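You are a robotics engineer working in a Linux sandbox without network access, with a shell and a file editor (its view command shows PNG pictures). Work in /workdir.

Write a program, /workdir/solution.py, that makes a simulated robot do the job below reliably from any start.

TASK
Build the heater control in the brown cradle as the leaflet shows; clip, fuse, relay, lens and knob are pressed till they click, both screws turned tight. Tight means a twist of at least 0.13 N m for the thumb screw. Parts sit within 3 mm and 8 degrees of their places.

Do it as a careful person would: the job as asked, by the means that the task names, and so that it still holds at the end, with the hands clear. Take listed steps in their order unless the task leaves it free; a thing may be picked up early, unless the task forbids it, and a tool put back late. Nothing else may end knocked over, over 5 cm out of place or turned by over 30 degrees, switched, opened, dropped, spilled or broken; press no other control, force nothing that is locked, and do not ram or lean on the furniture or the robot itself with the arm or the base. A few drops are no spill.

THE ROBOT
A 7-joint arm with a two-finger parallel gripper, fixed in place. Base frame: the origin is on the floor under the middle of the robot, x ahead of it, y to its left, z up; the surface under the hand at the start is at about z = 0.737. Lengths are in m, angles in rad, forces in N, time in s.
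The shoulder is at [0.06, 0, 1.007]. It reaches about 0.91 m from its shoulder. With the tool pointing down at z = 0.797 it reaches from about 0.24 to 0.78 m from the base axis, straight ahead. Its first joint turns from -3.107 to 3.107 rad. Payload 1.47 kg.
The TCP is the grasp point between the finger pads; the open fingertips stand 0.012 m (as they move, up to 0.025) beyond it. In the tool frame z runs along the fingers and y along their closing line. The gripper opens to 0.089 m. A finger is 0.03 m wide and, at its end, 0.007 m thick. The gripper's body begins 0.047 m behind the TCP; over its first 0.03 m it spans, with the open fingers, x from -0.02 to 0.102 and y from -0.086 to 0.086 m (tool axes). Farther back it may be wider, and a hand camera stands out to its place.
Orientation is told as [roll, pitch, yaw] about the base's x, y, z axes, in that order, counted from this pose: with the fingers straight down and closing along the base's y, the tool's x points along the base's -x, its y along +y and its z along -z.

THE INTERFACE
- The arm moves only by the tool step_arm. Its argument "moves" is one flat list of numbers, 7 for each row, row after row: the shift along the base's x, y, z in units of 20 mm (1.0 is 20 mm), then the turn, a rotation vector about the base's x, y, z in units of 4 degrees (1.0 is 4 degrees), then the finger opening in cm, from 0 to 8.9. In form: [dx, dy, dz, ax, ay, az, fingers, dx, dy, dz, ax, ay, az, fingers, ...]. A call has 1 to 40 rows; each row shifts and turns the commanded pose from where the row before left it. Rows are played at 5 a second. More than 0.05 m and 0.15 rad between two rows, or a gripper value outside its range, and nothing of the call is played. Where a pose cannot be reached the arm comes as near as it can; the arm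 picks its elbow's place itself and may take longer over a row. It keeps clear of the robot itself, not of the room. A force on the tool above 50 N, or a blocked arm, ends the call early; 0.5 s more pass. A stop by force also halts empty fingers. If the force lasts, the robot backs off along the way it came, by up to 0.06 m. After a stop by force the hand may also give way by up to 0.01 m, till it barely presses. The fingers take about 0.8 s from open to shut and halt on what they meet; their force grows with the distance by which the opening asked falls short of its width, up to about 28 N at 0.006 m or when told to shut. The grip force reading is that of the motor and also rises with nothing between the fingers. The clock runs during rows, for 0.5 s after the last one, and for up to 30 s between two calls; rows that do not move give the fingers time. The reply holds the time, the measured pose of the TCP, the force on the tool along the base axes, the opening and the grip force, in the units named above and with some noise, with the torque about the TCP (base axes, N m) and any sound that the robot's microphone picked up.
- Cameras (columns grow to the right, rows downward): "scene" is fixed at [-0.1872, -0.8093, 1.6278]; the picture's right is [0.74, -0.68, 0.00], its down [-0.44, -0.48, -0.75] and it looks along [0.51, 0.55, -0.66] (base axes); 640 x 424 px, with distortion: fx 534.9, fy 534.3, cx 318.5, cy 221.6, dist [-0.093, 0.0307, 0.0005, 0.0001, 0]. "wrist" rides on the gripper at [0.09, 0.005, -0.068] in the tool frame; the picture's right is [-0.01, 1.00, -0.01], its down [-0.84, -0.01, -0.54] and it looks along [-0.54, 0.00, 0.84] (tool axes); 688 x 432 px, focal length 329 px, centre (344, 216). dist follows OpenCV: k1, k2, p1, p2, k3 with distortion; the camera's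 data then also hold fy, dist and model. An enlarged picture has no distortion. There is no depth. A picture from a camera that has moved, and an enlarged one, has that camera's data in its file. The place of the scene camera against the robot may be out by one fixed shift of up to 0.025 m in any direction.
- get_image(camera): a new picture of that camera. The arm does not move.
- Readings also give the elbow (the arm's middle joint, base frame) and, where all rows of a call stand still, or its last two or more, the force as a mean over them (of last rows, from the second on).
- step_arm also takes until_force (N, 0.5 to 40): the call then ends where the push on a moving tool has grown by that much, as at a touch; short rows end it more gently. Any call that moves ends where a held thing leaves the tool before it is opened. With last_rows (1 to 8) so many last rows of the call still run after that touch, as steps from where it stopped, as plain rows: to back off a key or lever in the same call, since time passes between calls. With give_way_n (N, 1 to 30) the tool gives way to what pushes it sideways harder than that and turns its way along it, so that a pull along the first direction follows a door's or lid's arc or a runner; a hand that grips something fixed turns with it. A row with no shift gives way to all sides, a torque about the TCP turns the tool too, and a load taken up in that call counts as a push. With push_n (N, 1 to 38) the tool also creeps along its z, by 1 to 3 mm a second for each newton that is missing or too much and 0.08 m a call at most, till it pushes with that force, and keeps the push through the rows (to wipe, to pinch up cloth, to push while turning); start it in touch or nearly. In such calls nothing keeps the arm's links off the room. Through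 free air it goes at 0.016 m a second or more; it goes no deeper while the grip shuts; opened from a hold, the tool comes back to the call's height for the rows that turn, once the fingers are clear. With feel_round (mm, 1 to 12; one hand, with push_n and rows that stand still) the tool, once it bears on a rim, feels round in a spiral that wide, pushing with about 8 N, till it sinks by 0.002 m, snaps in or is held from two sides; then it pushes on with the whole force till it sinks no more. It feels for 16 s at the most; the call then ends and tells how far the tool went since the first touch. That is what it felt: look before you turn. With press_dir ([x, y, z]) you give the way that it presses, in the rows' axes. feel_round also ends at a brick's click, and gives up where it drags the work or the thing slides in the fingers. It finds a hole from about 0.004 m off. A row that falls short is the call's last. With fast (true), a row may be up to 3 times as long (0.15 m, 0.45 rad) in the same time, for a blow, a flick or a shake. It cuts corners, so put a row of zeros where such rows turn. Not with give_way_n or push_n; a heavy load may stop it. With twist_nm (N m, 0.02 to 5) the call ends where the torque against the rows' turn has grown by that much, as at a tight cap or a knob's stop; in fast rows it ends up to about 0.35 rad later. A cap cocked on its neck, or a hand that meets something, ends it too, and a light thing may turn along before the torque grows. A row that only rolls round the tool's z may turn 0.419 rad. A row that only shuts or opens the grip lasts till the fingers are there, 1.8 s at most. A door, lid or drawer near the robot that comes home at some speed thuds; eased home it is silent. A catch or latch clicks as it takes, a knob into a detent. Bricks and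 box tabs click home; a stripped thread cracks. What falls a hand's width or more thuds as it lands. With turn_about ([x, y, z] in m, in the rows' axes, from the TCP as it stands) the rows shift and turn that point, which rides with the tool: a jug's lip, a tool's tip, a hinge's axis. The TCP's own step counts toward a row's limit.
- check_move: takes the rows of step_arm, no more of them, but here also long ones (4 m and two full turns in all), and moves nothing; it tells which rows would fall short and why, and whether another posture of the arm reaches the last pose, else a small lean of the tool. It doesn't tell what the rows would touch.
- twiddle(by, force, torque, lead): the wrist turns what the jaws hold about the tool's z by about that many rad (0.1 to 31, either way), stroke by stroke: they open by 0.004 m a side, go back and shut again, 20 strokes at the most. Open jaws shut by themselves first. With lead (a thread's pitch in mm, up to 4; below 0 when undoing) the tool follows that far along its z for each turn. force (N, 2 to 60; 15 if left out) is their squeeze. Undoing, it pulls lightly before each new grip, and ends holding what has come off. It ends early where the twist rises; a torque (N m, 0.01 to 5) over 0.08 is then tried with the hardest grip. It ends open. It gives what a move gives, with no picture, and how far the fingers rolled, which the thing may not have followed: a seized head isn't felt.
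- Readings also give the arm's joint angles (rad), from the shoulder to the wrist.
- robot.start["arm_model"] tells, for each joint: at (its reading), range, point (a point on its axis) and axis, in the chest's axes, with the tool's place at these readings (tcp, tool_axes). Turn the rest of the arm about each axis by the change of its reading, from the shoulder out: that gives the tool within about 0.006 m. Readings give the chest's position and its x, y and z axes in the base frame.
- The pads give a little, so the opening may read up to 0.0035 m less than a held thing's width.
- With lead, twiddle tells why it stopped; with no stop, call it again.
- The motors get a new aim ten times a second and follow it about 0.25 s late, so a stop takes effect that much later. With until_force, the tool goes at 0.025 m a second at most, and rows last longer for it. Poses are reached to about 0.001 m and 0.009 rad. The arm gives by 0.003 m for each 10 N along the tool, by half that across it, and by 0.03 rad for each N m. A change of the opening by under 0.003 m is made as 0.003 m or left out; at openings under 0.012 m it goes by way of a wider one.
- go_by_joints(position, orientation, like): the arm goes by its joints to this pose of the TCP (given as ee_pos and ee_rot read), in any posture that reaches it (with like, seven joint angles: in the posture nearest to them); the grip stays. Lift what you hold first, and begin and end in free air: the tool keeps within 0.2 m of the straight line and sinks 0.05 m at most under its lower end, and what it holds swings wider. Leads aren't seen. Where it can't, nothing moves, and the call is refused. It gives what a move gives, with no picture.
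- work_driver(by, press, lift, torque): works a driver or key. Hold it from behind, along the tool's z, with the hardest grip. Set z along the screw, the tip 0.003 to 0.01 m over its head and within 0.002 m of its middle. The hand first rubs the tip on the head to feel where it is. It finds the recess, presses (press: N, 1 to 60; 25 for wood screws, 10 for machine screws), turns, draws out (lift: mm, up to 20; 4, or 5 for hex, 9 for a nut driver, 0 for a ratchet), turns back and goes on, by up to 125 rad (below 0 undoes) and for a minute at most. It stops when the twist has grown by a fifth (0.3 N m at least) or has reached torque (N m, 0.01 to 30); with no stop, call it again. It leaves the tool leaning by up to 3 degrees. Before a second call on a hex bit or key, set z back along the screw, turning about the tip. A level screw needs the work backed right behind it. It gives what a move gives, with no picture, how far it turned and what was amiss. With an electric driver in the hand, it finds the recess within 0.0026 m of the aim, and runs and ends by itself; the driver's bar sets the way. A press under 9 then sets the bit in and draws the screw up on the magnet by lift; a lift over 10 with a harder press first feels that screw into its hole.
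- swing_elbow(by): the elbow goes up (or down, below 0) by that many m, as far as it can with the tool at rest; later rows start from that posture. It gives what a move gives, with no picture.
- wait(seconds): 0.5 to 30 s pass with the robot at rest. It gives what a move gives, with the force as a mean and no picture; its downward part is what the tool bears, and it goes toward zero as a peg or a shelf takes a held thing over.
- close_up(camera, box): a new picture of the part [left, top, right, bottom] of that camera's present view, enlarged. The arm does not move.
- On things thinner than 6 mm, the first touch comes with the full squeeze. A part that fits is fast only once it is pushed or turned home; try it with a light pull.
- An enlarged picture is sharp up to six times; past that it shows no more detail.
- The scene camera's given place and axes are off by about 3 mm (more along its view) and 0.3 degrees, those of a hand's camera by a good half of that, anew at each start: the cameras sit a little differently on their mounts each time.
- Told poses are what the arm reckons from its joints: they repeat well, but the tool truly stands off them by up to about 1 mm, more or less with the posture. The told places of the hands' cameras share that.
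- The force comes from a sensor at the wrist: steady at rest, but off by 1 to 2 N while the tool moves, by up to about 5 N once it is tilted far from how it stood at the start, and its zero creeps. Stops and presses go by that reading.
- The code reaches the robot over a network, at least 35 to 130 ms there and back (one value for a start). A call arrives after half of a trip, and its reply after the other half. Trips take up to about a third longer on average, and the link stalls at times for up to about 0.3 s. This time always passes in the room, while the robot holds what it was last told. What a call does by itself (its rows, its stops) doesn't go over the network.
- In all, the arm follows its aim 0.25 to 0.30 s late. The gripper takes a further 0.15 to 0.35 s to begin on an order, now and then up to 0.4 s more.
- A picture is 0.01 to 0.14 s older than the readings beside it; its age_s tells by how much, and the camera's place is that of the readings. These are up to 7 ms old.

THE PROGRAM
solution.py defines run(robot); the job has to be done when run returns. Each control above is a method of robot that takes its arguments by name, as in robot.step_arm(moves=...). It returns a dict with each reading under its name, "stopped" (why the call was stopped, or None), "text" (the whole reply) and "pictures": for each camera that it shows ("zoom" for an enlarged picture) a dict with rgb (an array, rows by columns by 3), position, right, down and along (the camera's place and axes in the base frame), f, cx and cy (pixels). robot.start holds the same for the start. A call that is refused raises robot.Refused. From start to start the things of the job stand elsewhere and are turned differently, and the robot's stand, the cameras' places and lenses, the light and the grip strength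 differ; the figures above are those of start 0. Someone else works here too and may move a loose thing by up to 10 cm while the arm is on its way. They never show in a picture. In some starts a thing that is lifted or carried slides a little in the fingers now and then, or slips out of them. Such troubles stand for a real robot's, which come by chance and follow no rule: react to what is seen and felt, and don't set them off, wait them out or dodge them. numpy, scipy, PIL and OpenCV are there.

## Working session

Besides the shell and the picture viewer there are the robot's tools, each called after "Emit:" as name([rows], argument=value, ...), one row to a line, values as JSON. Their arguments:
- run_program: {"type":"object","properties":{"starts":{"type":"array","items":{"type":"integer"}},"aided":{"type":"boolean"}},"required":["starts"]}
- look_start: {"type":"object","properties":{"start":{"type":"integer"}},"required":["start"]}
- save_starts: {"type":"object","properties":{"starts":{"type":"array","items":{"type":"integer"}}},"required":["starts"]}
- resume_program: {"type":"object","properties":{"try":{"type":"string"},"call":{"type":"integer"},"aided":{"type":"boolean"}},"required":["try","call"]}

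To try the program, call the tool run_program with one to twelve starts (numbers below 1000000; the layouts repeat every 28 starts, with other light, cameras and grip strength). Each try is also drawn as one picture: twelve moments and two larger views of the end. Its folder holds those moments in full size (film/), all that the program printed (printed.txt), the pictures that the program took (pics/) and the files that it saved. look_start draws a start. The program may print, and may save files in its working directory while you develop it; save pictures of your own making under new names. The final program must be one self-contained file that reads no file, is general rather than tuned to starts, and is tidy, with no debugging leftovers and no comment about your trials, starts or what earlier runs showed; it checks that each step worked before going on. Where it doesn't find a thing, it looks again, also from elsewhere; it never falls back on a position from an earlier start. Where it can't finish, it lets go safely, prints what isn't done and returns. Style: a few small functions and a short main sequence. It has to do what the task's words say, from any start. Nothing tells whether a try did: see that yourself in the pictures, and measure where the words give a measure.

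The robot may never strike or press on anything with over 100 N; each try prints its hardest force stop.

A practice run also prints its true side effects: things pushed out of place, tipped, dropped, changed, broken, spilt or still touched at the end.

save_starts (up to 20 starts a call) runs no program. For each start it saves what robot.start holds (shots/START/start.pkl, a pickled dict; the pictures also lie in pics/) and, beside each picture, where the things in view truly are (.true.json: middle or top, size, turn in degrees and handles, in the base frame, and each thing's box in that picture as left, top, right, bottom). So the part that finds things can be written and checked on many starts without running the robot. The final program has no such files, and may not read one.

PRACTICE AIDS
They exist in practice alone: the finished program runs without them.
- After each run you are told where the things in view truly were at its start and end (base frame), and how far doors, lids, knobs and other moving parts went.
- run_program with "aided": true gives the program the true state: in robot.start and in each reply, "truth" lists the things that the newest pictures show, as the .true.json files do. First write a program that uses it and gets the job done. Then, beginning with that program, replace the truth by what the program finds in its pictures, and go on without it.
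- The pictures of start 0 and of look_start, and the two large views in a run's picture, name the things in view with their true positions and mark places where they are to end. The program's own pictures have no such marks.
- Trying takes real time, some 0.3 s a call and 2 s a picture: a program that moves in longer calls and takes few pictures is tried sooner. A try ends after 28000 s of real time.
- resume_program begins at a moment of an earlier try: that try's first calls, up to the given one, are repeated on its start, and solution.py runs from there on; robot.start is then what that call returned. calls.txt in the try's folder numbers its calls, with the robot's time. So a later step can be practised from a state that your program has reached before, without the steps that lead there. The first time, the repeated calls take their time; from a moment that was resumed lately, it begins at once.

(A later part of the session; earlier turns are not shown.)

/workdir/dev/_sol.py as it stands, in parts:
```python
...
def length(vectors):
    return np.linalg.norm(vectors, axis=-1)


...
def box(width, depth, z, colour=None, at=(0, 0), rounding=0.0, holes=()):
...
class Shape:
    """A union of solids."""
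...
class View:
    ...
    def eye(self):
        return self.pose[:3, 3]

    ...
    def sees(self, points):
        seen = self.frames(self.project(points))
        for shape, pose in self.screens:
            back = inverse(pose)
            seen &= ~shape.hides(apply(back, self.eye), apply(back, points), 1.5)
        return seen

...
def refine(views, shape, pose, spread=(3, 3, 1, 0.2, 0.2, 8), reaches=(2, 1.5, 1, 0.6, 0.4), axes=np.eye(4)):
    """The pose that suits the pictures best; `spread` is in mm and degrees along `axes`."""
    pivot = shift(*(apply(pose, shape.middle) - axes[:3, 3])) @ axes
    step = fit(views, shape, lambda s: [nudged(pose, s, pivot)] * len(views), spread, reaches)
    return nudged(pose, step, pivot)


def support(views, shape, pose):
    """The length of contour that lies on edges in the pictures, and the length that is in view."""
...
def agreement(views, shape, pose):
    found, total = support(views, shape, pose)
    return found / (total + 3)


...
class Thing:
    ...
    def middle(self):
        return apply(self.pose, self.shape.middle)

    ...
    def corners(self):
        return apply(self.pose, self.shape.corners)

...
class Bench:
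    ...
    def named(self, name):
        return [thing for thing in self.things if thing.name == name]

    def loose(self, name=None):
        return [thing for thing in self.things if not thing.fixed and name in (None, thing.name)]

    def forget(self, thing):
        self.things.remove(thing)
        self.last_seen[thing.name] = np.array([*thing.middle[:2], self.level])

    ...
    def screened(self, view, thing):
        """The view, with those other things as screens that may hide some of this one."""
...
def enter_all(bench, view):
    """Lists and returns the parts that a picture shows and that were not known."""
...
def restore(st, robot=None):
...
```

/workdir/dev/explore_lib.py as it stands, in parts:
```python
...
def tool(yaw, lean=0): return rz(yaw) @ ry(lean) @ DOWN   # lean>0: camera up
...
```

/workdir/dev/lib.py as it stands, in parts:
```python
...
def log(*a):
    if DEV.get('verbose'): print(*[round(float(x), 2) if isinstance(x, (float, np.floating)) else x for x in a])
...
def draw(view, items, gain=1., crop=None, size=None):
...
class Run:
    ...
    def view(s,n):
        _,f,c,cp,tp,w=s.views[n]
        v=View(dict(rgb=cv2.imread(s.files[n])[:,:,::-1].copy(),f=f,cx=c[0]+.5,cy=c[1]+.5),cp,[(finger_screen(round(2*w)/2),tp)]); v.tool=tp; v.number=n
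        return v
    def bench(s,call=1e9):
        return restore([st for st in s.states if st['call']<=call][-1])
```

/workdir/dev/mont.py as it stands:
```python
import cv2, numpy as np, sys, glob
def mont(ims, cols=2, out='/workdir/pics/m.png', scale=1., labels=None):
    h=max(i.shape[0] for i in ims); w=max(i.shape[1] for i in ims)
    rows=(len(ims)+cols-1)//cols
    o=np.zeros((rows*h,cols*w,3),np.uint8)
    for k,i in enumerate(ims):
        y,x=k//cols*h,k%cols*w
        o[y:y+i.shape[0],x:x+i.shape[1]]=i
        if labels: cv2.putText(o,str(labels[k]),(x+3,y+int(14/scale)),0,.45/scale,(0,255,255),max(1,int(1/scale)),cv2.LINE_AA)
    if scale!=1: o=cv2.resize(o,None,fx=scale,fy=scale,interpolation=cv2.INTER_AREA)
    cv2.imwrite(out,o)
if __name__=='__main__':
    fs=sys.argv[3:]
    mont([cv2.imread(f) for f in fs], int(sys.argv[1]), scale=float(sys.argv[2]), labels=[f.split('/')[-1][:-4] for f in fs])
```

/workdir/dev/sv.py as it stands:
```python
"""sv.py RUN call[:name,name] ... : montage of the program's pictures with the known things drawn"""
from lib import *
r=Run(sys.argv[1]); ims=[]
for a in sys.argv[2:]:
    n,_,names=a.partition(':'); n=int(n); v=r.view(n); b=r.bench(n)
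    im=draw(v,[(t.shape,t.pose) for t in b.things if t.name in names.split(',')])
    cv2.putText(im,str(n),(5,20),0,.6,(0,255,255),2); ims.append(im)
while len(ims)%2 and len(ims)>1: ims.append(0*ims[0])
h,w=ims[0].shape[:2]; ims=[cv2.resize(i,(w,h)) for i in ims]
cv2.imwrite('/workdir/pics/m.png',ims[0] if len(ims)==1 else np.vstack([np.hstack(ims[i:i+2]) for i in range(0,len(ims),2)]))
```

View /workdir/pics/m.png

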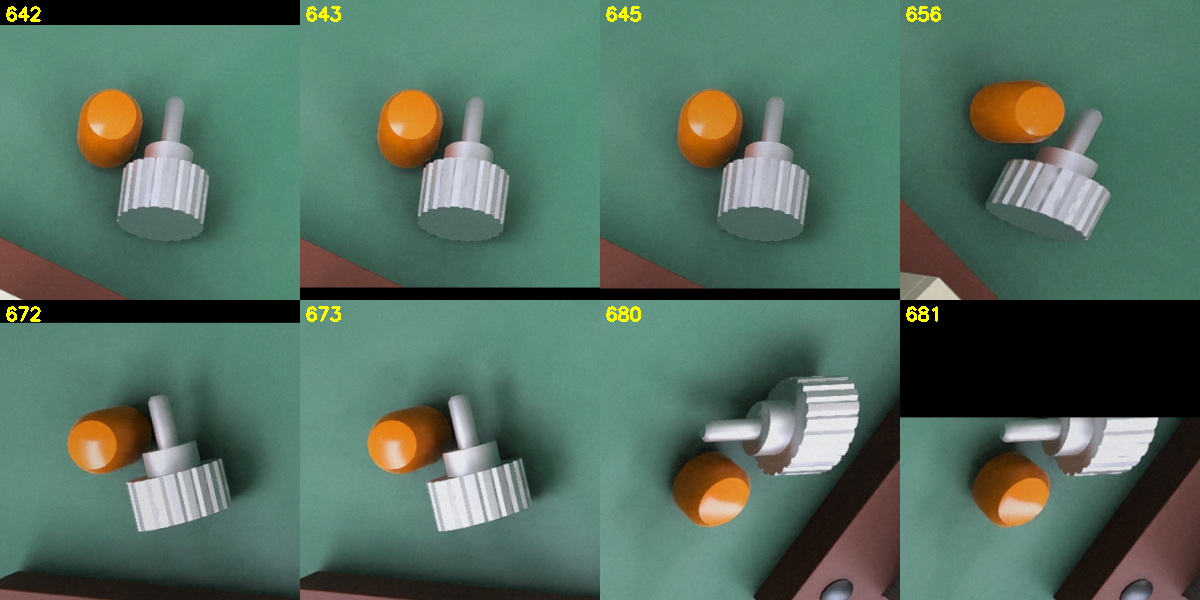

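```bash
cd /workdir/dev && sed -i 's/v=r.view(n); b=r.bench(n)/v=r.view(n); T=r.bench(n).things if names else []/; s/for t in b.things if/for t in T if/' sv.py && python3 sv.py 034_start12 33 35 37; ./tx 034_start12 31 37 200
```

```text
=== 31  {} 7   time: 49.2 pos: [0.491 0.3758 1.1102] rot: [-0.002 0.0 1.767] F: [0.1 -0.3 -0.2] w: 0.0204 ff: 0.0 q: [0.867 0.391 -0.216 1.126 0.08 1.632 2.047] 
=== 32  {} 7   time: 50.6 pos: [0.5119 0.3511 1.1083] rot: [0.0 0.363 1.677] F: [-0.1 -0.2 0.0] w: 0.0204 ff: 0.1 q: [0.871 0.826 -0.286 0.426 -0.115 2.101 2.07] out of reach approached as far as the 
=== 33 get_image {'camera': 'wrist'} 0   taken 
=== 34  {} 36   time: 57.7 pos: [0.531 0.3286 1.1077] rot: [-0.002 0.694 -0.636] F: [0.4 -0.4 -0.4] w: 0.0204 ff: 0.1 q: [0.372 0.934 -0.225 0.349 0.876 2.204 -1.892] out of reach approached as far as
=== 35 get_image {'camera': 'wrist'} 0   taken 
=== 36  {} 39   time: 64.5 pos: [0.5332 0.3285 1.1077] rot: [-0.002 0.724 1.861] F: [0.2 0.0 -0.8] w: 0.0204 ff: 0.1 q: [0.901 0.923 -0.037 0.382 -0.691 2.159 1.854] out of reach approached as far as 
=== 37 get_image {'camera': 'wrist'} 0   taken 
```

View /workdir/pics/m.png

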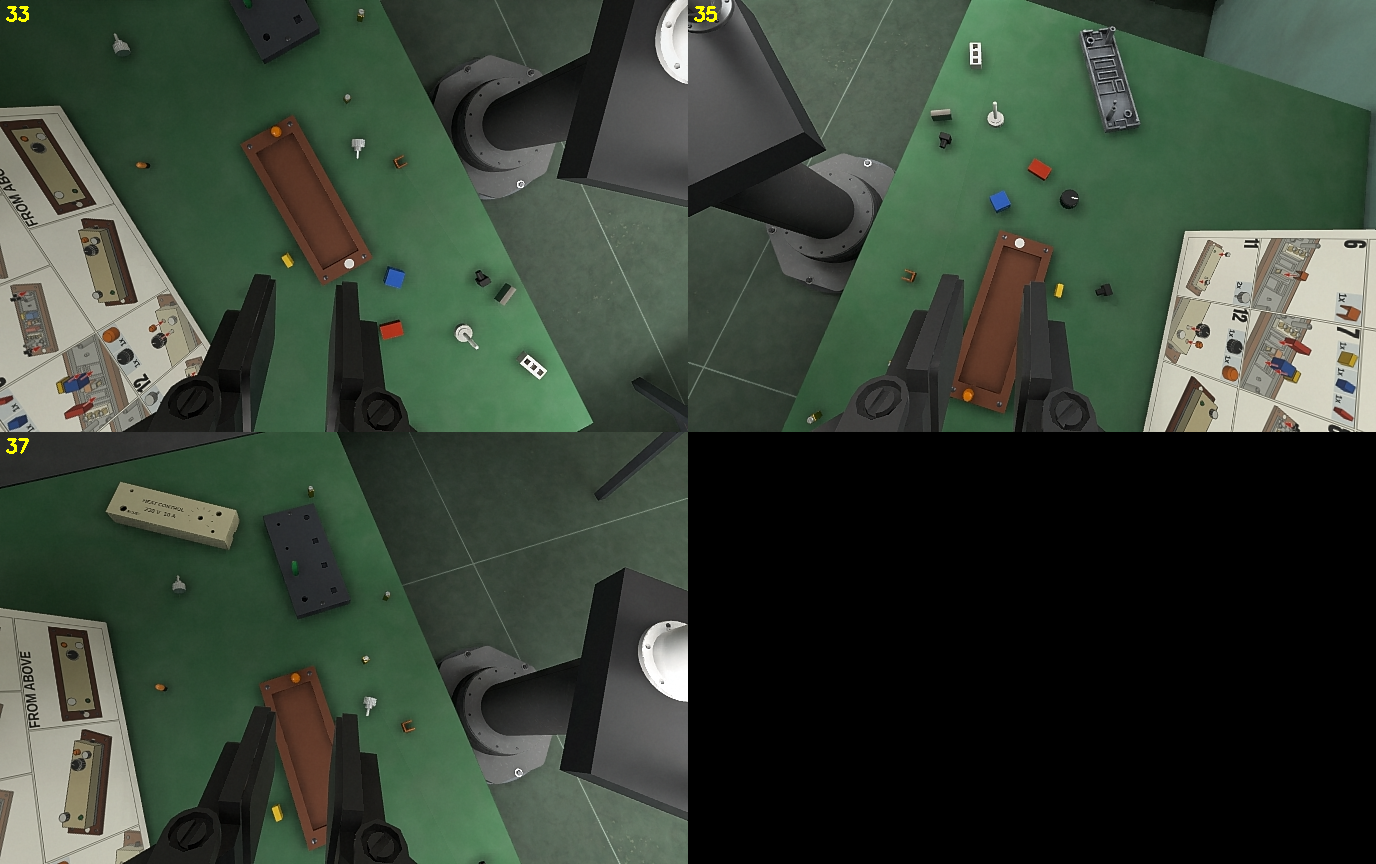

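```bash
cd /workdir/dev && ./lg 034_start5 0 'SAVE|identify|settle|down [1-9]' | head -32; cat > t4.py <<'E'
from lib import *
r=Run('034_start5'); b=r.bench(60); ims=[]
cal=28; ns=[n for n in sorted(r.views) if n<=cal][-12:]
for n in (ns[1],ns[3],ns[10],ns[11]):
    v=r.view(n); v.pose=v.pose@b.arm.correction
    ims.append(draw(v,[(b.things[0].shape,b.frame)]))
cv2.imwrite('/workdir/pics/m.png',np.vstack([np.hstack(ims[:2]),np.hstack(ims[2:])]))
E
python3 t4.py
```

```text
28 cal [.22 -.36 -.28 -.01 -.08 .03 1. .15 -.78 -4.38 -.11 .03 .06] [.68 .8 .78 .75 .7 .74 .68 .83 .84 .79 .6 .81]
56 rack 52 [np.float64(0.54), np.float64(0.32)] [251.5 -75.16 -.03] [.01 . -.25]
84 there grommet 84 .88 1.0
91 level [-40. 80. 24.41] -2.43 [-1. .3 2.2]
91 FOUND 20 of 20 ['relay', 'screw', 'fuse', 'screw', 'clip']
93 grip chassis merit .50 w 62.2 mid [1.5 -. 11.8] | f/l [-111. 10.] lift 1.2 gap 8 tw -50 | f/l [-89. 10.] lift 6.4 gap 8 tw -111
95 take chassis 95 .67 foot -1.46 [-.01 -. 1.] [-.08 .74 -.03]
98 shut 62.0 62.17 [-.26 -.55 .46] [-.5 -.4 .]
99 hold chassis 99 .57 [.37 .39 .] [-.03 .74 .2] 62.0
103 hold chassis 103 .58 [-.02 -.59 .07] [.07 -.24 -.4] 62.0
104 host cradle 104 .42 [-.01 -.64 .] [-. . -.09]
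108 down 0 [.89 .13 3.86] [-.2 .2 .5]
120 hold chassis 120 .59 [-.02 -.77 .5] [.06 -1.11 -.3] 62.0
121 host cradle 121 .45 [-. -.66 .] [-. . -.11]
123 down 0 [-.88 -.33 2.84] [-2.7 1.6 1.8]
132 touch [.06 -.48 .12]
132 press False [.06 -.48 .12] [-.5 .1 .7] [. . .]
134 there chassis 134 .89 .93
134 seat chassis [-.07 .48 -1.69] .17
137 grip block merit .18 w 45.0 mid [6. . 27.3] | f/l [-95. -.] lift .7 gap 8 tw -56 | f/l [-89. -.] lift 9.6 gap 8 tw -87
139 take block 139 .64 foot -.01 [-. -. 1.] [-.06 .92 -.]
142 shut 44.8 45.02 [.2 -.19 .4] [-.4 .1 .3]
143 hold block 143 .62 [.83 -.42 .] [-. .3 -.] 44.8
146 hold block 146 .63 [-. .98 -.66] [.01 .64 -.] 44.8
147 host chassis 147 .68 [-.97 .32 .37] [.03 .42 -.3]
150 down 0 [.21 .43 5.59] [-.3 .1 .7]
162 hold block 162 .67 [-. -.31 .24] [-.01 -.1 -.02] 44.8
163 host chassis 163 .58 [-2.29 -.29 .33] [. .37 -.38]
168 down 0 [-.31 .46 .23] [-1.5 -.1 4.4]
171 there block 171 .79 .96
171 seat block [-.56 -.79 -.4] 1.61
173 grip terminal merit .27 w 8.6 mid [-3.1 . 23.4] | f/l [-201. -5.] lift .0 gap 8 tw 12 | f/l [-269. -5.] lift 4.8 gap 8 tw 84
```

View /workdir/pics/m.png

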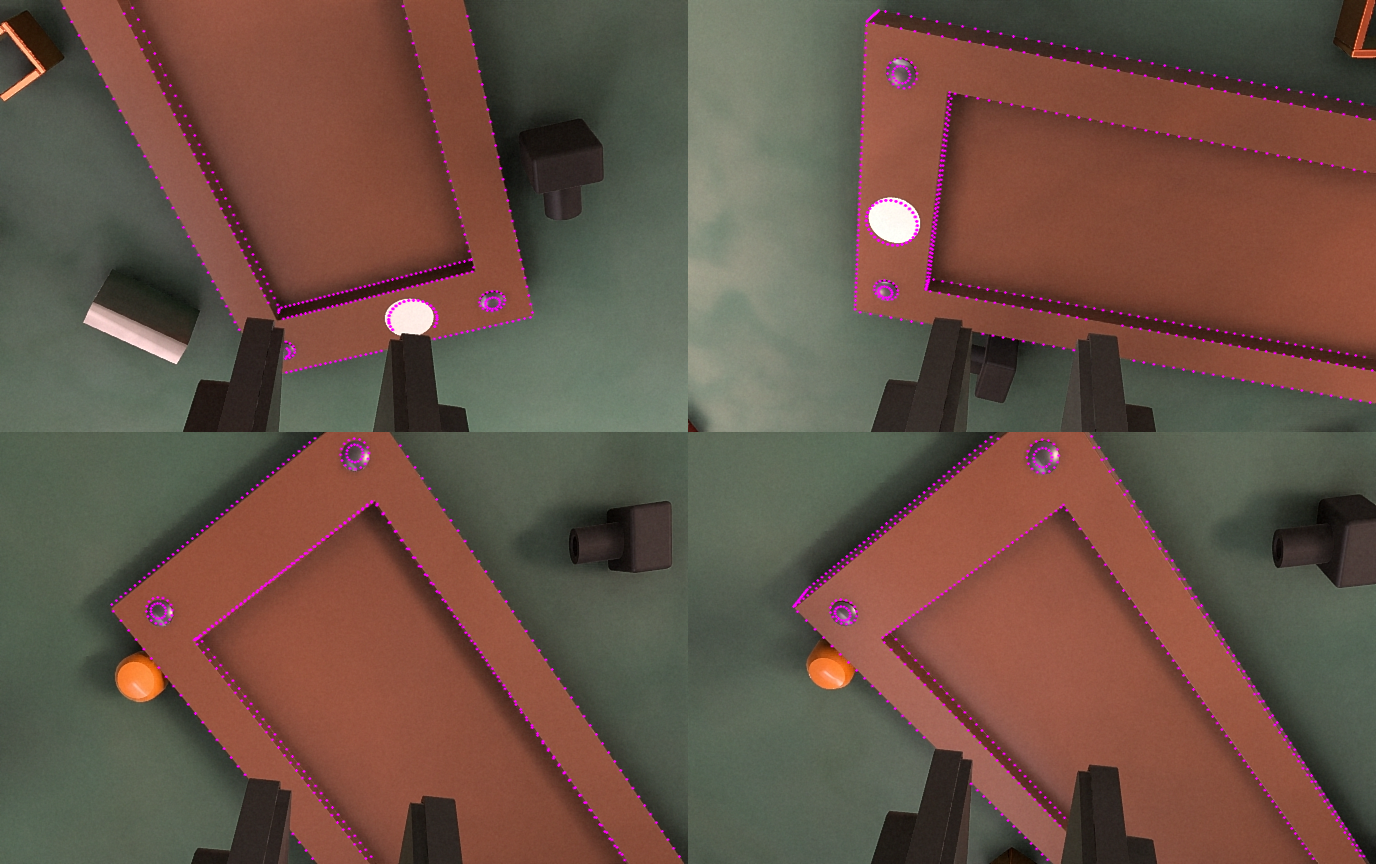

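```bash
cd /workdir/dev && cat > t4.py <<'E'
from lib import *
for name in ('034_start5','034_start7','034_start8','034_start9','034_start11','032_start1','032_start4','032_start6','031_start0'):
    r=Run(name); b=r.states[0]; b=restore(b)
    cal=[int(l.split()[0][1:]) for l in open(r.dir+'/log.txt') if ' cal ' in l][0]
    views=[r.view(n) for n in [n for n in sorted(r.views) if n<=cal][-12:]]
    for v in views: v.pose=v.pose@b.arm.correction
    hs=np.arange(-3,2.1,.5); f=lambda lo,fl: support(views,Shape([box(231.7,84,(lo,12),'brown',holes=[box(191,59.1,(6+fl,12.01))])],b.scale),b.frame)[0]
    A=np.array([f(h,0) for h in hs]); B=np.array([f(0,h) for h in hs])
    print(name,round(b.scale,3),'bottom',hs[A.argmax()],(A-A.min()).round().astype(int),'floor',hs[B.argmax()],(B-B.min()).round().astype(int))
E
python3 t4.py
```

```text
034_start5 1.072 bottom 0.0 [  0   8  24  53  91 113 116 114 105  79  40] floor 0.0 [ 18   7   9  51 116 234 303 275 152  28   0]
034_start7 0.991 bottom 0.0 [  0  18  45  74 101 118 123 122 116  99  69] floor 0.0 [130  99 105 180 279 354 383 323 197  55   0]
034_start8 0.928 bottom 0.5 [  1   0  15  45  88 133 158 166 164 157 128] floor 0.0 [ 44  47  92 181 297 397 449 413 297 117   0]
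034_start9 1.07 bottom 0.5 [  0  16  32  50  87 113 118 118 107  77  22] floor 0.0 [ 88  97  98 123 234 348 424 400 268  79   0]
034_start11 0.972 bottom 0.5 [  0  14  34  66 100 116 119 120 115  93  48] floor 0.0 [ 20  24  40  80 144 229 321 297 206  88   0]
032_start1 1.076 bottom 1.0 [ 0 10 20 21 25 36 62 89 94 89 74] floor 0.0 [ 22   6  12  52 141 274 342 301 174  53   0]
032_start4 0.961 bottom 0.0 [  0  13  44  84 121 146 154 153 137 105  64] floor 0.5 [  0   4  10  31  70 118 216 238 195 116  48]
032_start6 0.962 bottom 0.5 [  0  11  26  46  86 118 128 130 127 116  78] floor 0.0 [121  93  87 129 199 287 361 347 244  72   0]
031_start0 1.011 bottom 0.5 [  2   1   0  10  28  57  84 100  94  79  51] floor 0.0 [ 48  17  25  94 182 311 377 361 233  66   0]
```

```bash
cd /workdir/dev && cat > t4.py <<'E'
from lib import *
def free(v,b,t,tag):
    w=b.screened(v,t); p=refine([w],t.shape,t.pose,(3,3,3,.01,.01,2),(4,3,2,1.5,1,.6,.4))
    print(tag,v.number,t.name,'h %.0f'%(v.eye[2]-t.middle[2]),'f %.0f'%v.focal,(p-t.pose)[:3,3],round(agreement([w],t.shape,p),2),round(support([w],t.shape,p)[1]))
for name in ('034_start5','034_start9'):
    r=Run(name); b=restore(r.states[0]); print(name,b.arm.lens.focal,b.arm.lens.centre,b.arm.lens.eye)
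    lv=[int(l.split()[0][1:]) for l in open(r.dir+'/log.txt') if ' level ' in l][0]
    for n in sorted(r.views):
        v=r.view(n)
        if 32<n<lv and v.sees(b.things[0].corners[:8]).sum()>=4: free(v,b,b.things[0],'')
    for l in open(r.dir+'/log.txt'):
        if ' there chassis' in l or ' there block' in l or 'there terminal' in l:
            n=int(l.split()[0][1:]); b=r.bench(n); v=r.view(n)
            if n>lv:
                for t in (b.things[0],b.named('chassis')[0]): free(v,b,t,'  ')
E
python3 t4.py; cat ../runs/034_start5/pics/0{01,10}*.json | tr -d ' \n' | cut -c1-900
```

```text
034_start5 309.5 [343.5 215.5] [ 88.99  -3.2  -68.35]
 45 cradle h 333 f 310 [-1.18  0.75 -1.33] 0.79 901
 54 cradle h 226 f 450 [-0.24  1.52 -2.46] 0.82 302
 68 cradle h 253 f 310 [-0.95  2.76 -3.35] 0.77 226
 73 cradle h 253 f 310 [-1.34  0.65 -1.89] 0.85 699
 81 cradle h 253 f 310 [-1.51 -0.04 -1.79] 0.81 479
 83 cradle h 253 f 310 [-0.7  -0.09 -1.53] 0.9 553
   134 cradle h 119 f 313 [-1.36 -0.02 -1.69] 0.96 91
   134 chassis h 100 f 313 [-0.72  0.45 -1.74] 0.88 1457
   171 cradle h 142 f 1000 [-1.31 -0.02 -2.03] 0.91 36
   171 chassis h 123 f 1000 [-0.66 -0.1  -1.89] 0.92 806
   189 cradle h 134 f 1563 [-1.85 -0.02 -0.39] 0.82 14
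   189 chassis h 115 f 1563 [ 3.01  0.83 -1.46] 0.5 317
   206 cradle h 138 f 1468 [ 0.2   0.   -0.19] 0.62 5
   206 chassis h 119 f 1468 [-1.16  0.73 -1.8 ] 0.88 535
   227 cradle h 139 f 1474 [ 0.16  0.   -0.13] 0.84 18
   227 chassis h 119 f 1474 [-0.96  0.63 -1.6 ] 0.85 374
034_start9 335.7 [343.5 215.5] [ 91.66  -4.48 -70.81]
 44 cradle h 333 f 336 [-0.02 -0.03  0.59] 0.78 871
 52 cradle h 334 f 336 [ 0.43 -0.86  1.22] 0.76 414
 65 cradle h 333 f 336 [ 0.43  0.1  -0.01] 0.81 317
 71 cradle h 253 f 336 [ 0.35 -0.44  1.06] 0.86 552
 84 cradle h 253 f 336 [-0.11 -0.01  0.14] 0.77 420
 87 cradle h 253 f 336 [ 0.12 -0.29  0.23] 0.86 759
   112 cradle h 124 f 339 [0.07 1.72 0.14] 0.91 113
   112 chassis h 105 f 339 [0.32 0.34 0.35] 0.88 2293
   132 cradle h 149 f 1087 [ 0.06 -0.   -0.27] 0.89 30
   132 chassis h 130 f 1087 [0.72 0.21 0.13] 0.89 836
   151 cradle h 148 f 1620 [ 1.12 -0.02 -6.26] 0.62 34
   151 chassis h 129 f 1620 [0.66 0.17 0.14] 0.87 319
   168 cradle h 144 f 1532 [0. 0. 0.] 0.0 0
   168 chassis h 125 f 1532 [0.67 0.31 0.12] 0.87 527
   193 cradle h 143 f 1514 [ 0.09 -0.   -0.08] 0.83 17
   193 chassis h 124 f 1514 [0.75 0.14 0.  ] 0.88 373
{"position":[0.321,0.1697,1.0679],"right":[-0.0687,0.995,-0.0732],"down":[0.8159,0.0983,0.5698],"along":[0.5741,-0.0207,-0.8185],"f":309.5,"cx":344.0,"cy":216.0,"age_s":0.07}cat: '../runs/034_start5/pics/010*.json': No such file or directory
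```

```bash
cd /workdir/dev && grep -h -E '^=== |^elbow|^joint angles' ../runs/034_start5/text.txt | awk '/^===/{n=$2; nm=$3} /^joint/{q=$0} /^elbow/{if(n<50 && (n%4==1||nm!="step_arm") || n==133||n==130) print n,nm,q,$0}' | sed 's/joint angles: //; s/, / /g'; grep -c swing_elbow ../runs/03[24]*/text.txt
```

```text
5 step_arm [1.358 1.543 -1.754 1.799 1.147 1.716 1.475] elbow: [0.1722 0.2749 1.0251]
9 step_arm [1.677 1.365 -1.744 2.468 1.587 1.307 -0.956] elbow: [0.0808 0.289 1.076]
13 step_arm [0.974 1.007 -1.426 1.782 1.115 1.676 -2.913] elbow: [0.2439 0.1791 1.1571]
17 step_arm [0.637 1.016 -1.415 1.742 1.122 1.688 -2.906] elbow: [0.295 0.109 1.1541]
21 step_arm [1.354 1.312 -1.724 2.442 1.569 1.258 -0.953] elbow: [0.1709 0.264 1.0904]
25 step_arm [1.023 1.525 -1.744 1.766 1.143 1.707 1.487] elbow: [0.257 0.222 1.029]
29 step_arm [0.846 1.056 -2.044 1.492 1.028 2.019 1.389] elbow: [0.256 0.1512 1.172]
33 swing_elbow [0.586 0.738 -0.469 1.15 0.756 1.049 -1.063] elbow: [0.2659 0.1089 1.1921]
44 swing_elbow [0.23 -0.501 -0.403 2.618 0.084 0.565 -0.579] elbow: [-0.031 -0.0431 1.2869]
130 step_arm [-0.599 0.375 0.55 2.208 -0.325 0.635 -1.398] elbow: [0.1992 -0.061 1.2631]
133 step_arm [-0.604 0.339 0.564 2.206 -0.298 0.67 -1.412] elbow: [0.191 -0.056 1.269]
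../runs/032_start1/text.txt:7
../runs/032_start4/text.txt:5
../runs/032_start5/text.txt:2
../runs/032_start6/text.txt:5
../runs/034_start11/text.txt:8
../runs/034_start12/text.txt:0
../runs/034_start5/text.txt:23
../runs/034_start7/text.txt:10
../runs/034_start8/text.txt:6
../runs/034_start9/text.txt:13
```

```bash
cd /workdir/dev && ./lg 034_start8 463 'SAVE|settle' | awk '$1<470 || ($1>528 && $1<551)'; echo; ./lg 034_start11 100 'SAVE|settle|identify|hold|host' | awk '$1<150 || ($1>184 && $1<206) || $1>300'; grep -n -B12 'above 50\|50 N' ../runs/034_start11/text.txt | grep -E '===|stopped' | tail -3;  ./lg 034_start5 695 'SAVE|settle|hold' | awk '$1<724'; python3 sv.py 034_start8 467:cover 548:screw
```

```text
463 there lamp 463 .75 .96
463 seat lamp [.07 .06 .02] .06
465 identify 465 11523 cover [-. . 1.] 1 [.78 .82 .96 .97] cover [. -. 1.] 1 [.73 .71 .96 .97]
465 identify 465 115
465 identify 465 66
465 identify 465 62
465 identify 465 40
465 identify 465 115
465 identify 465 66
465 identify 465 62
465 identify 465 40
465 holes [3.66 5.45]
465 grip cover merit .80 w 53.8 mid [-. . 21.2] | f/l [-142. .] lift .0 gap 8 tw 5 | f/l [-218. .] lift .0 gap 8 tw 101
467 take cover 467 .15 foot -.0 [-. -. 1.] [1.07 -1.53 .]
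467 TROUBLE the cover has moved
469 identify 469 12159 cover [. -. 1.] 1 [.81 .86 .97 .99] cover [-. . 1.] 1 [.78 .79 .97 .99]
469 identify 469 44
469 identify 469 44
469 holes [3.56 5.35]
469 grip cover merit .87 w 53.8 mid [. . 21.2] | f/l [-141. .] lift .0 gap 8 tw -1 | f/l [-218. -.] lift .0 gap 8 tw 101
530 top [-5.78 1.65 11.65] [. -.8 2.7]
532 hold screw 532 .6 [-. .07 -.58] [-.01 -.87 .] 16.3
533 host cover 533 .94 [-.67 .94 .04] [.04 .02 -.08]
538 down 0 [-.2 -.05 8.21] [-.1 -.5 .9]
539 twiddle [236.4 482.3 816.1] [.3 -.3 .3] 25.2 : 12.008 strokes: 5
540 twiddle [237.6 482.3 815.3] [.4 -.1 .] 25.2 : 12.008 strokes: 5
541 twiddle [237.2 483.1 816.8] [. -.4 .6] .0 : 11.135 strokes: 5 stopped: the grip shut on nothing
542 twiddle [237.2 483.1 816.8] [-.1 -.2 .4] .0 : .0 strokes: 0 stopped: the jaws are shut, and hold nothing
543 twiddle [237.2 483.1 816.8] [.1 -.3 .6] .0 : .0 strokes: 0 stopped: the jaws are shut, and hold nothing
544 twiddle [237.2 483.1 816.8] [-.1 -.2 .3] .0 : .0 strokes: 0 stopped: the jaws are shut, and hold nothing
546 TROUBLE the screw does not come tight
548 identify 548 165 screw [. . -1.] 66 [.73 .44 .75 1.]
548 aside screw NONE
548 TROUBLE the screw cannot be gripped
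550 identify 550 215 screw [. -. -1.] 66 [.76 .46 .83 1.] screw [1. . -.] 51 [.61 .4 .72 1.]
550 aside screw NONE
550 TROUBLE the screw cannot be gripped

100 grip chassis merit .86 w 56.4 mid [-. -. 10.9] | f/l [-79. .] lift .7 gap 8 tw -24 | f/l [-41. -.] lift 5.8 gap 8 tw -97
103 take chassis 103 .61 foot -1.12 [-.01 -. 1.] [.37 .31 -.02]
106 shut 56.0 56.38 [.19 .16 .01] [.2 -1.2 3.9]
109 TROUBLE the arm stopped on its way (stopped in row 10: the held thing left the tool; the commanded pose is now the measured one)
111 there chassis 111 .24 .86
111 TROUBLE the chassis is not where it was
116 grip chassis merit .86 w 56.4 mid [. -. 10.9] | f/l [-55. .] lift .6 gap 8 tw -67 | f/l [-41. .] lift 5.9 gap 8 tw -97
118 take chassis 118 .5 foot 6.12 [.04 .07 1.] [-2.42 1.67 -.]
121 shut 56.3 56.38 [.26 .02 -.17] [-.7 .2 .5]
130 down 0 [.61 .09 1.02] [-1.7 -4.6 6.7]
137 touch [.03 .1 .]
137 press False [.03 .1 .] [-.2 .1 .7] [. . .]
139 there chassis 139 .88 .98
139 seat chassis [-.24 .36 -.16] .23
141 grip block merit .13 w 40.8 mid [6. . 27.6] | f/l [25. .] lift .7 gap 8 tw -123 | f/l [-41. -.] lift 8.7 gap 8 tw -91
143 take block 143 .95 foot -.02 [. . 1.] [-.03 -.56 -.]
146 shut 1.3 40.83 [.36 -.74 3.31] [-.6 -1.1 2.8]
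147 TROUBLE the jaws missed the block
149 grip block merit .14 w 40.8 mid [6. . 27.6] | f/l [25. .] lift .7 gap 8 tw -123 | f/l [-41. -.] lift 8.7 gap 8 tw -91
185 shut 7.7 7.78 [.1 .09 -.14] [-.5 .3 .5]
188 TROUBLE the arm stopped on its way (stopped in row 12: the held thing left the tool; the commanded pose is now the measured one)
190 there terminal 190 .12 .52
190 TROUBLE the terminal is not where it was
192 grip terminal merit .50 w 7.8 mid [6. . 22.9] | f/l [-90. -.] lift .0 gap 8 tw -84 | f/l [-41. -.] lift 5.2 gap 8 tw -91
194 take terminal 194 .83 foot -.0 [. . 1.] [.02 -.14 -.]
197 shut 7.7 7.78 [.78 -.18 -.44] [-.2 .1 .8]
200 TROUBLE the arm stopped on its way (stopped in row 13: the held thing left the tool; the commanded pose is now the measured one)
202 there terminal 202 .25 .55
202 TROUBLE the terminal is not where it was
204 aside terminal merit .49 w 7.8 mid [1. -. 23.9] | f/l [-189. -5.] lift 8.7 gap 8 tw 31 | f/l [-240. -5.] lift .0 gap 8 tw 71
307 aside terminal merit -.39 w 7.8 mid [-8.2 . 27.2] | f/l [-48. -10.] lift 10.2 gap 8 tw -72 | f/l [-30. 69.] lift 1.4 gap 8 tw -146
309 take terminal 309 .45 foot 14.38 [1. -. .02] [-.84 .83 .]
312 shut .0 7.78 [-.44 -.69 1.72] [-1.3 .2 4.4]
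313 TROUBLE the jaws missed the terminal
313 Traceback (most recent call last):
1194:stopped in row 1: the force on the tool passed its limit at 50 N (the readings are from after the stop); the commanded pose is now the measured one
699 identify 699 165 lens [. -. 1.] 0 [.86 .85 .87 1.] lens [. . -1.] 14 [.7 .56 .87 .99]
699 grip lens merit .51 w 13.9 mid [-9. . 21.9] | f/l [-180. .] lift .0 gap 3 tw -13 | f/l [-169. .] lift .6 gap 8 tw -22
701 take lens 701 .79 foot .0 [-. . 1.] [-1.23 .32 .]
703 TROUBLE the fingers met something by the lens
706 identify 706 165 lens [. -. 1.] 0 [.85 .84 .87 1.] lens [-. . -1.] 14 [.7 .57 .88 .99]
706 grip lens merit .51 w 13.9 mid [-9. . 21.9] | f/l [-180. .] lift .0 gap 3 tw -13 | f/l [-169. .] lift .6 gap 8 tw -22
708 take lens 708 .78 foot .0 [-. . 1.] [-1.26 .49 .]
710 TROUBLE the fingers met something by the lens
712 identify 712 162 lens [. -. 1.] 0 [.84 .85 .87 .98] lens [. . -1.] 14 [.69 .55 .87 .99]
712 aside lens NONE
716 drag lens 135 130 15 45 [1.18 -.35 4.] [-.3 -.3 2.4]
717 dragged [69.68 -113.75 1.5] [.1 -.1 -.4]
721 there lens 721 .07 .0
721 TROUBLE the lens is not where it was
```

View /workdir/pics/m.png

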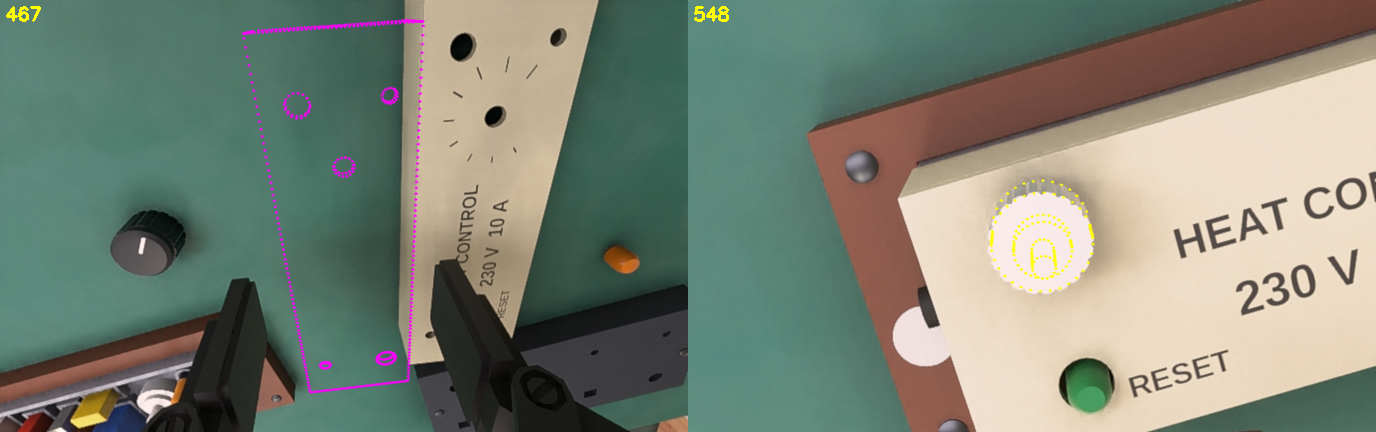

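```bash
cd /workdir/dev && n=$(head -1194 ../runs/034_start11/text.txt | grep '^===' | tail -1 | cut -d' ' -f2); ./tx 034_start11 $((n-2)) $((n+1)) 260; cat > t4.py <<'E'
from lib import *
import re
for name in ('034_start7','034_start8','034_start9'):
    r=Run(name)
    for l in open(r.dir+'/log.txt'):
        m=re.search(r'take (\S+) (\d+) \S+ foot (\S+)',l)
        if m and float(m[3])>3:
            n=int(m[2]); n0=max(k for k in r.views if k<n); b=r.bench(n0); v0,v=r.view(n0),r.view(n)
            t=min(b.loose(m[1]),key=lambda t:length(t.middle-v.tool[:3,3])); b.forget(t)
            t=[x for x in enter_all(b,v0) if x.name==m[1]][0]
            vs=[b.screened(w,t) for w in (v0,v)]
            p=refine(vs,t.shape,t.pose,(3,3,3,3,3,1),(3,2,1.5,1,.6,.4))
            print(name,m[1],'was %.1f now %.1f'%((t.pose[2,3]-b.level)/b.scale,(p[2,3]-b.level)/b.scale),p[2,:3],[round(agreement([w],t.shape,p),2) for w in vs])
E
python3 t4.py; python3 sv.py 034_start11 307 309
```

```text
=== 144  {} 2   time: 245.4 pos: [0.1049 0.3267 0.7913] rot: [-0.003 -0.003 0.436] F: [-0.3 -0.1 0.3] w: 0.0493 ff: 0.1 q: [0.805 -0.119 0.658 2.745 0.143 0.496 -2.244] 
=== 145  {'until_force': 4} 3   time: 246.6 pos: [0.1046 0.3266 0.783] rot: [-0.003 -0.003 0.436] F: [-0.4 0.1 0.6] w: 0.0493 ff: 0.0 q: [0.792 -0.082 0.665 2.749 0.103 0.463 -2.215] 
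=== 146  {} 2   time: 247.9 pos: [0.105 0.328 0.786] rot: [-0.003 0.004 0.436] F: [-0.6 -1.1 2.8] mean force: [-0.9 -0.74 3.79] w: 0.0013 ff: 0.0 q: [0.796 -0.089 0.66 2.74 0.12 0.48 -2.232] stops so far: 1 the hardest at 50 N stopped in row 1: the force on th
=== 147  {} 2   time: 249.7 pos: [0.1051 0.3285 0.7857] rot: [-0.003 0.002 0.436] F: [-0.5 0.1 0.2] mean force: [-0.34 -0.18 1.0] w: 0.0486 ff: 0.1 q: [0.796 -0.086 0.66 2.738 0.115 0.478 -2.227] stops so far: 1 the hardest at 50 N 

034_start7 terminal was 12.0 now 12.3 [-0. -0.  1.] [np.float64(0.85), np.float64(0.87)]
034_start7 plunger was 8.0 now 8.6 [-0.01 -0.    1.  ] [np.float64(0.78), np.float64(0.85)]Traceback (most recent call last):
  File "/workdir/dev/t4.py", line 9, in <module>
    t=min(b.loose(m[1]),key=lambda t:length(t.middle-v.tool[:3,3])); b.forget(t)
ValueError: min() iterable argument is empty
```

View /workdir/pics/m.png

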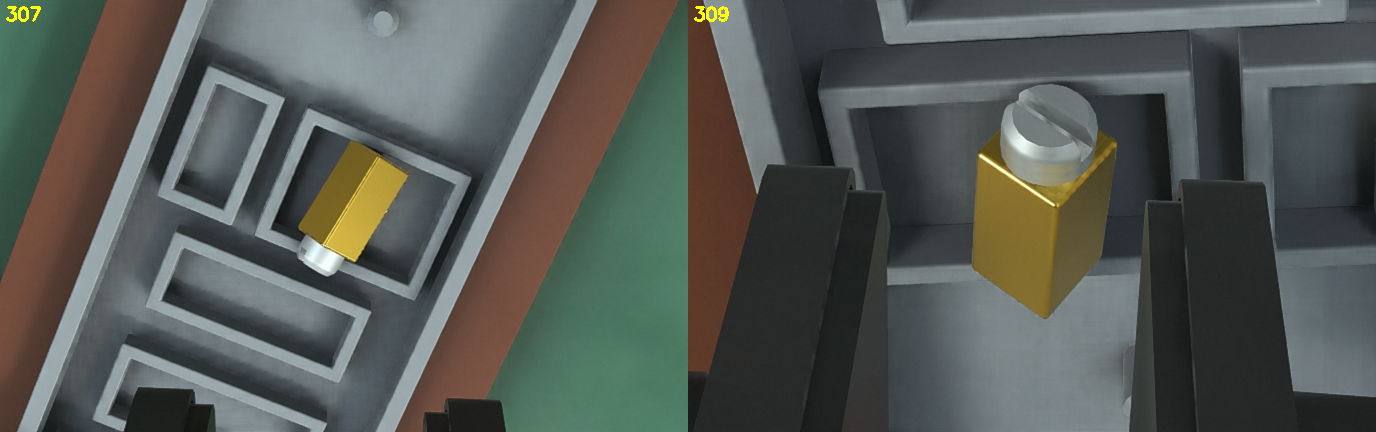

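```bash
cd /workdir/dev && sed -i "s/if m and float(m\[3\])>3:/if m and float(m[3])>3 and m[1]!='plunger':/" t4.py && python3 t4.py 2>&1 | sed 's/np.float64//g'
```

```text
034_start7 terminal was 12.0 now 12.3 [-0. -0.  1.] [(0.85), (0.87)]
034_start7 screw was 8.0 now 6.5 [-0.02  0.    1.  ] [(0.82), (0.81)]
034_start7 screw was 8.0 now 6.7 [0. 0. 1.] [(0.85), (0.82)]
034_start8 screw was 8.0 now 7.0 [-0.    0.01  1.  ] [(0.85), (0.85)]
034_start9 screw was 8.0 now 7.2 [0.01 0.01 1.  ] [(0.83), (0.81)]
034_start9 screw was 8.0 now 7.0 [-0.    0.01  1.  ] [(0.83), (0.79)]
```

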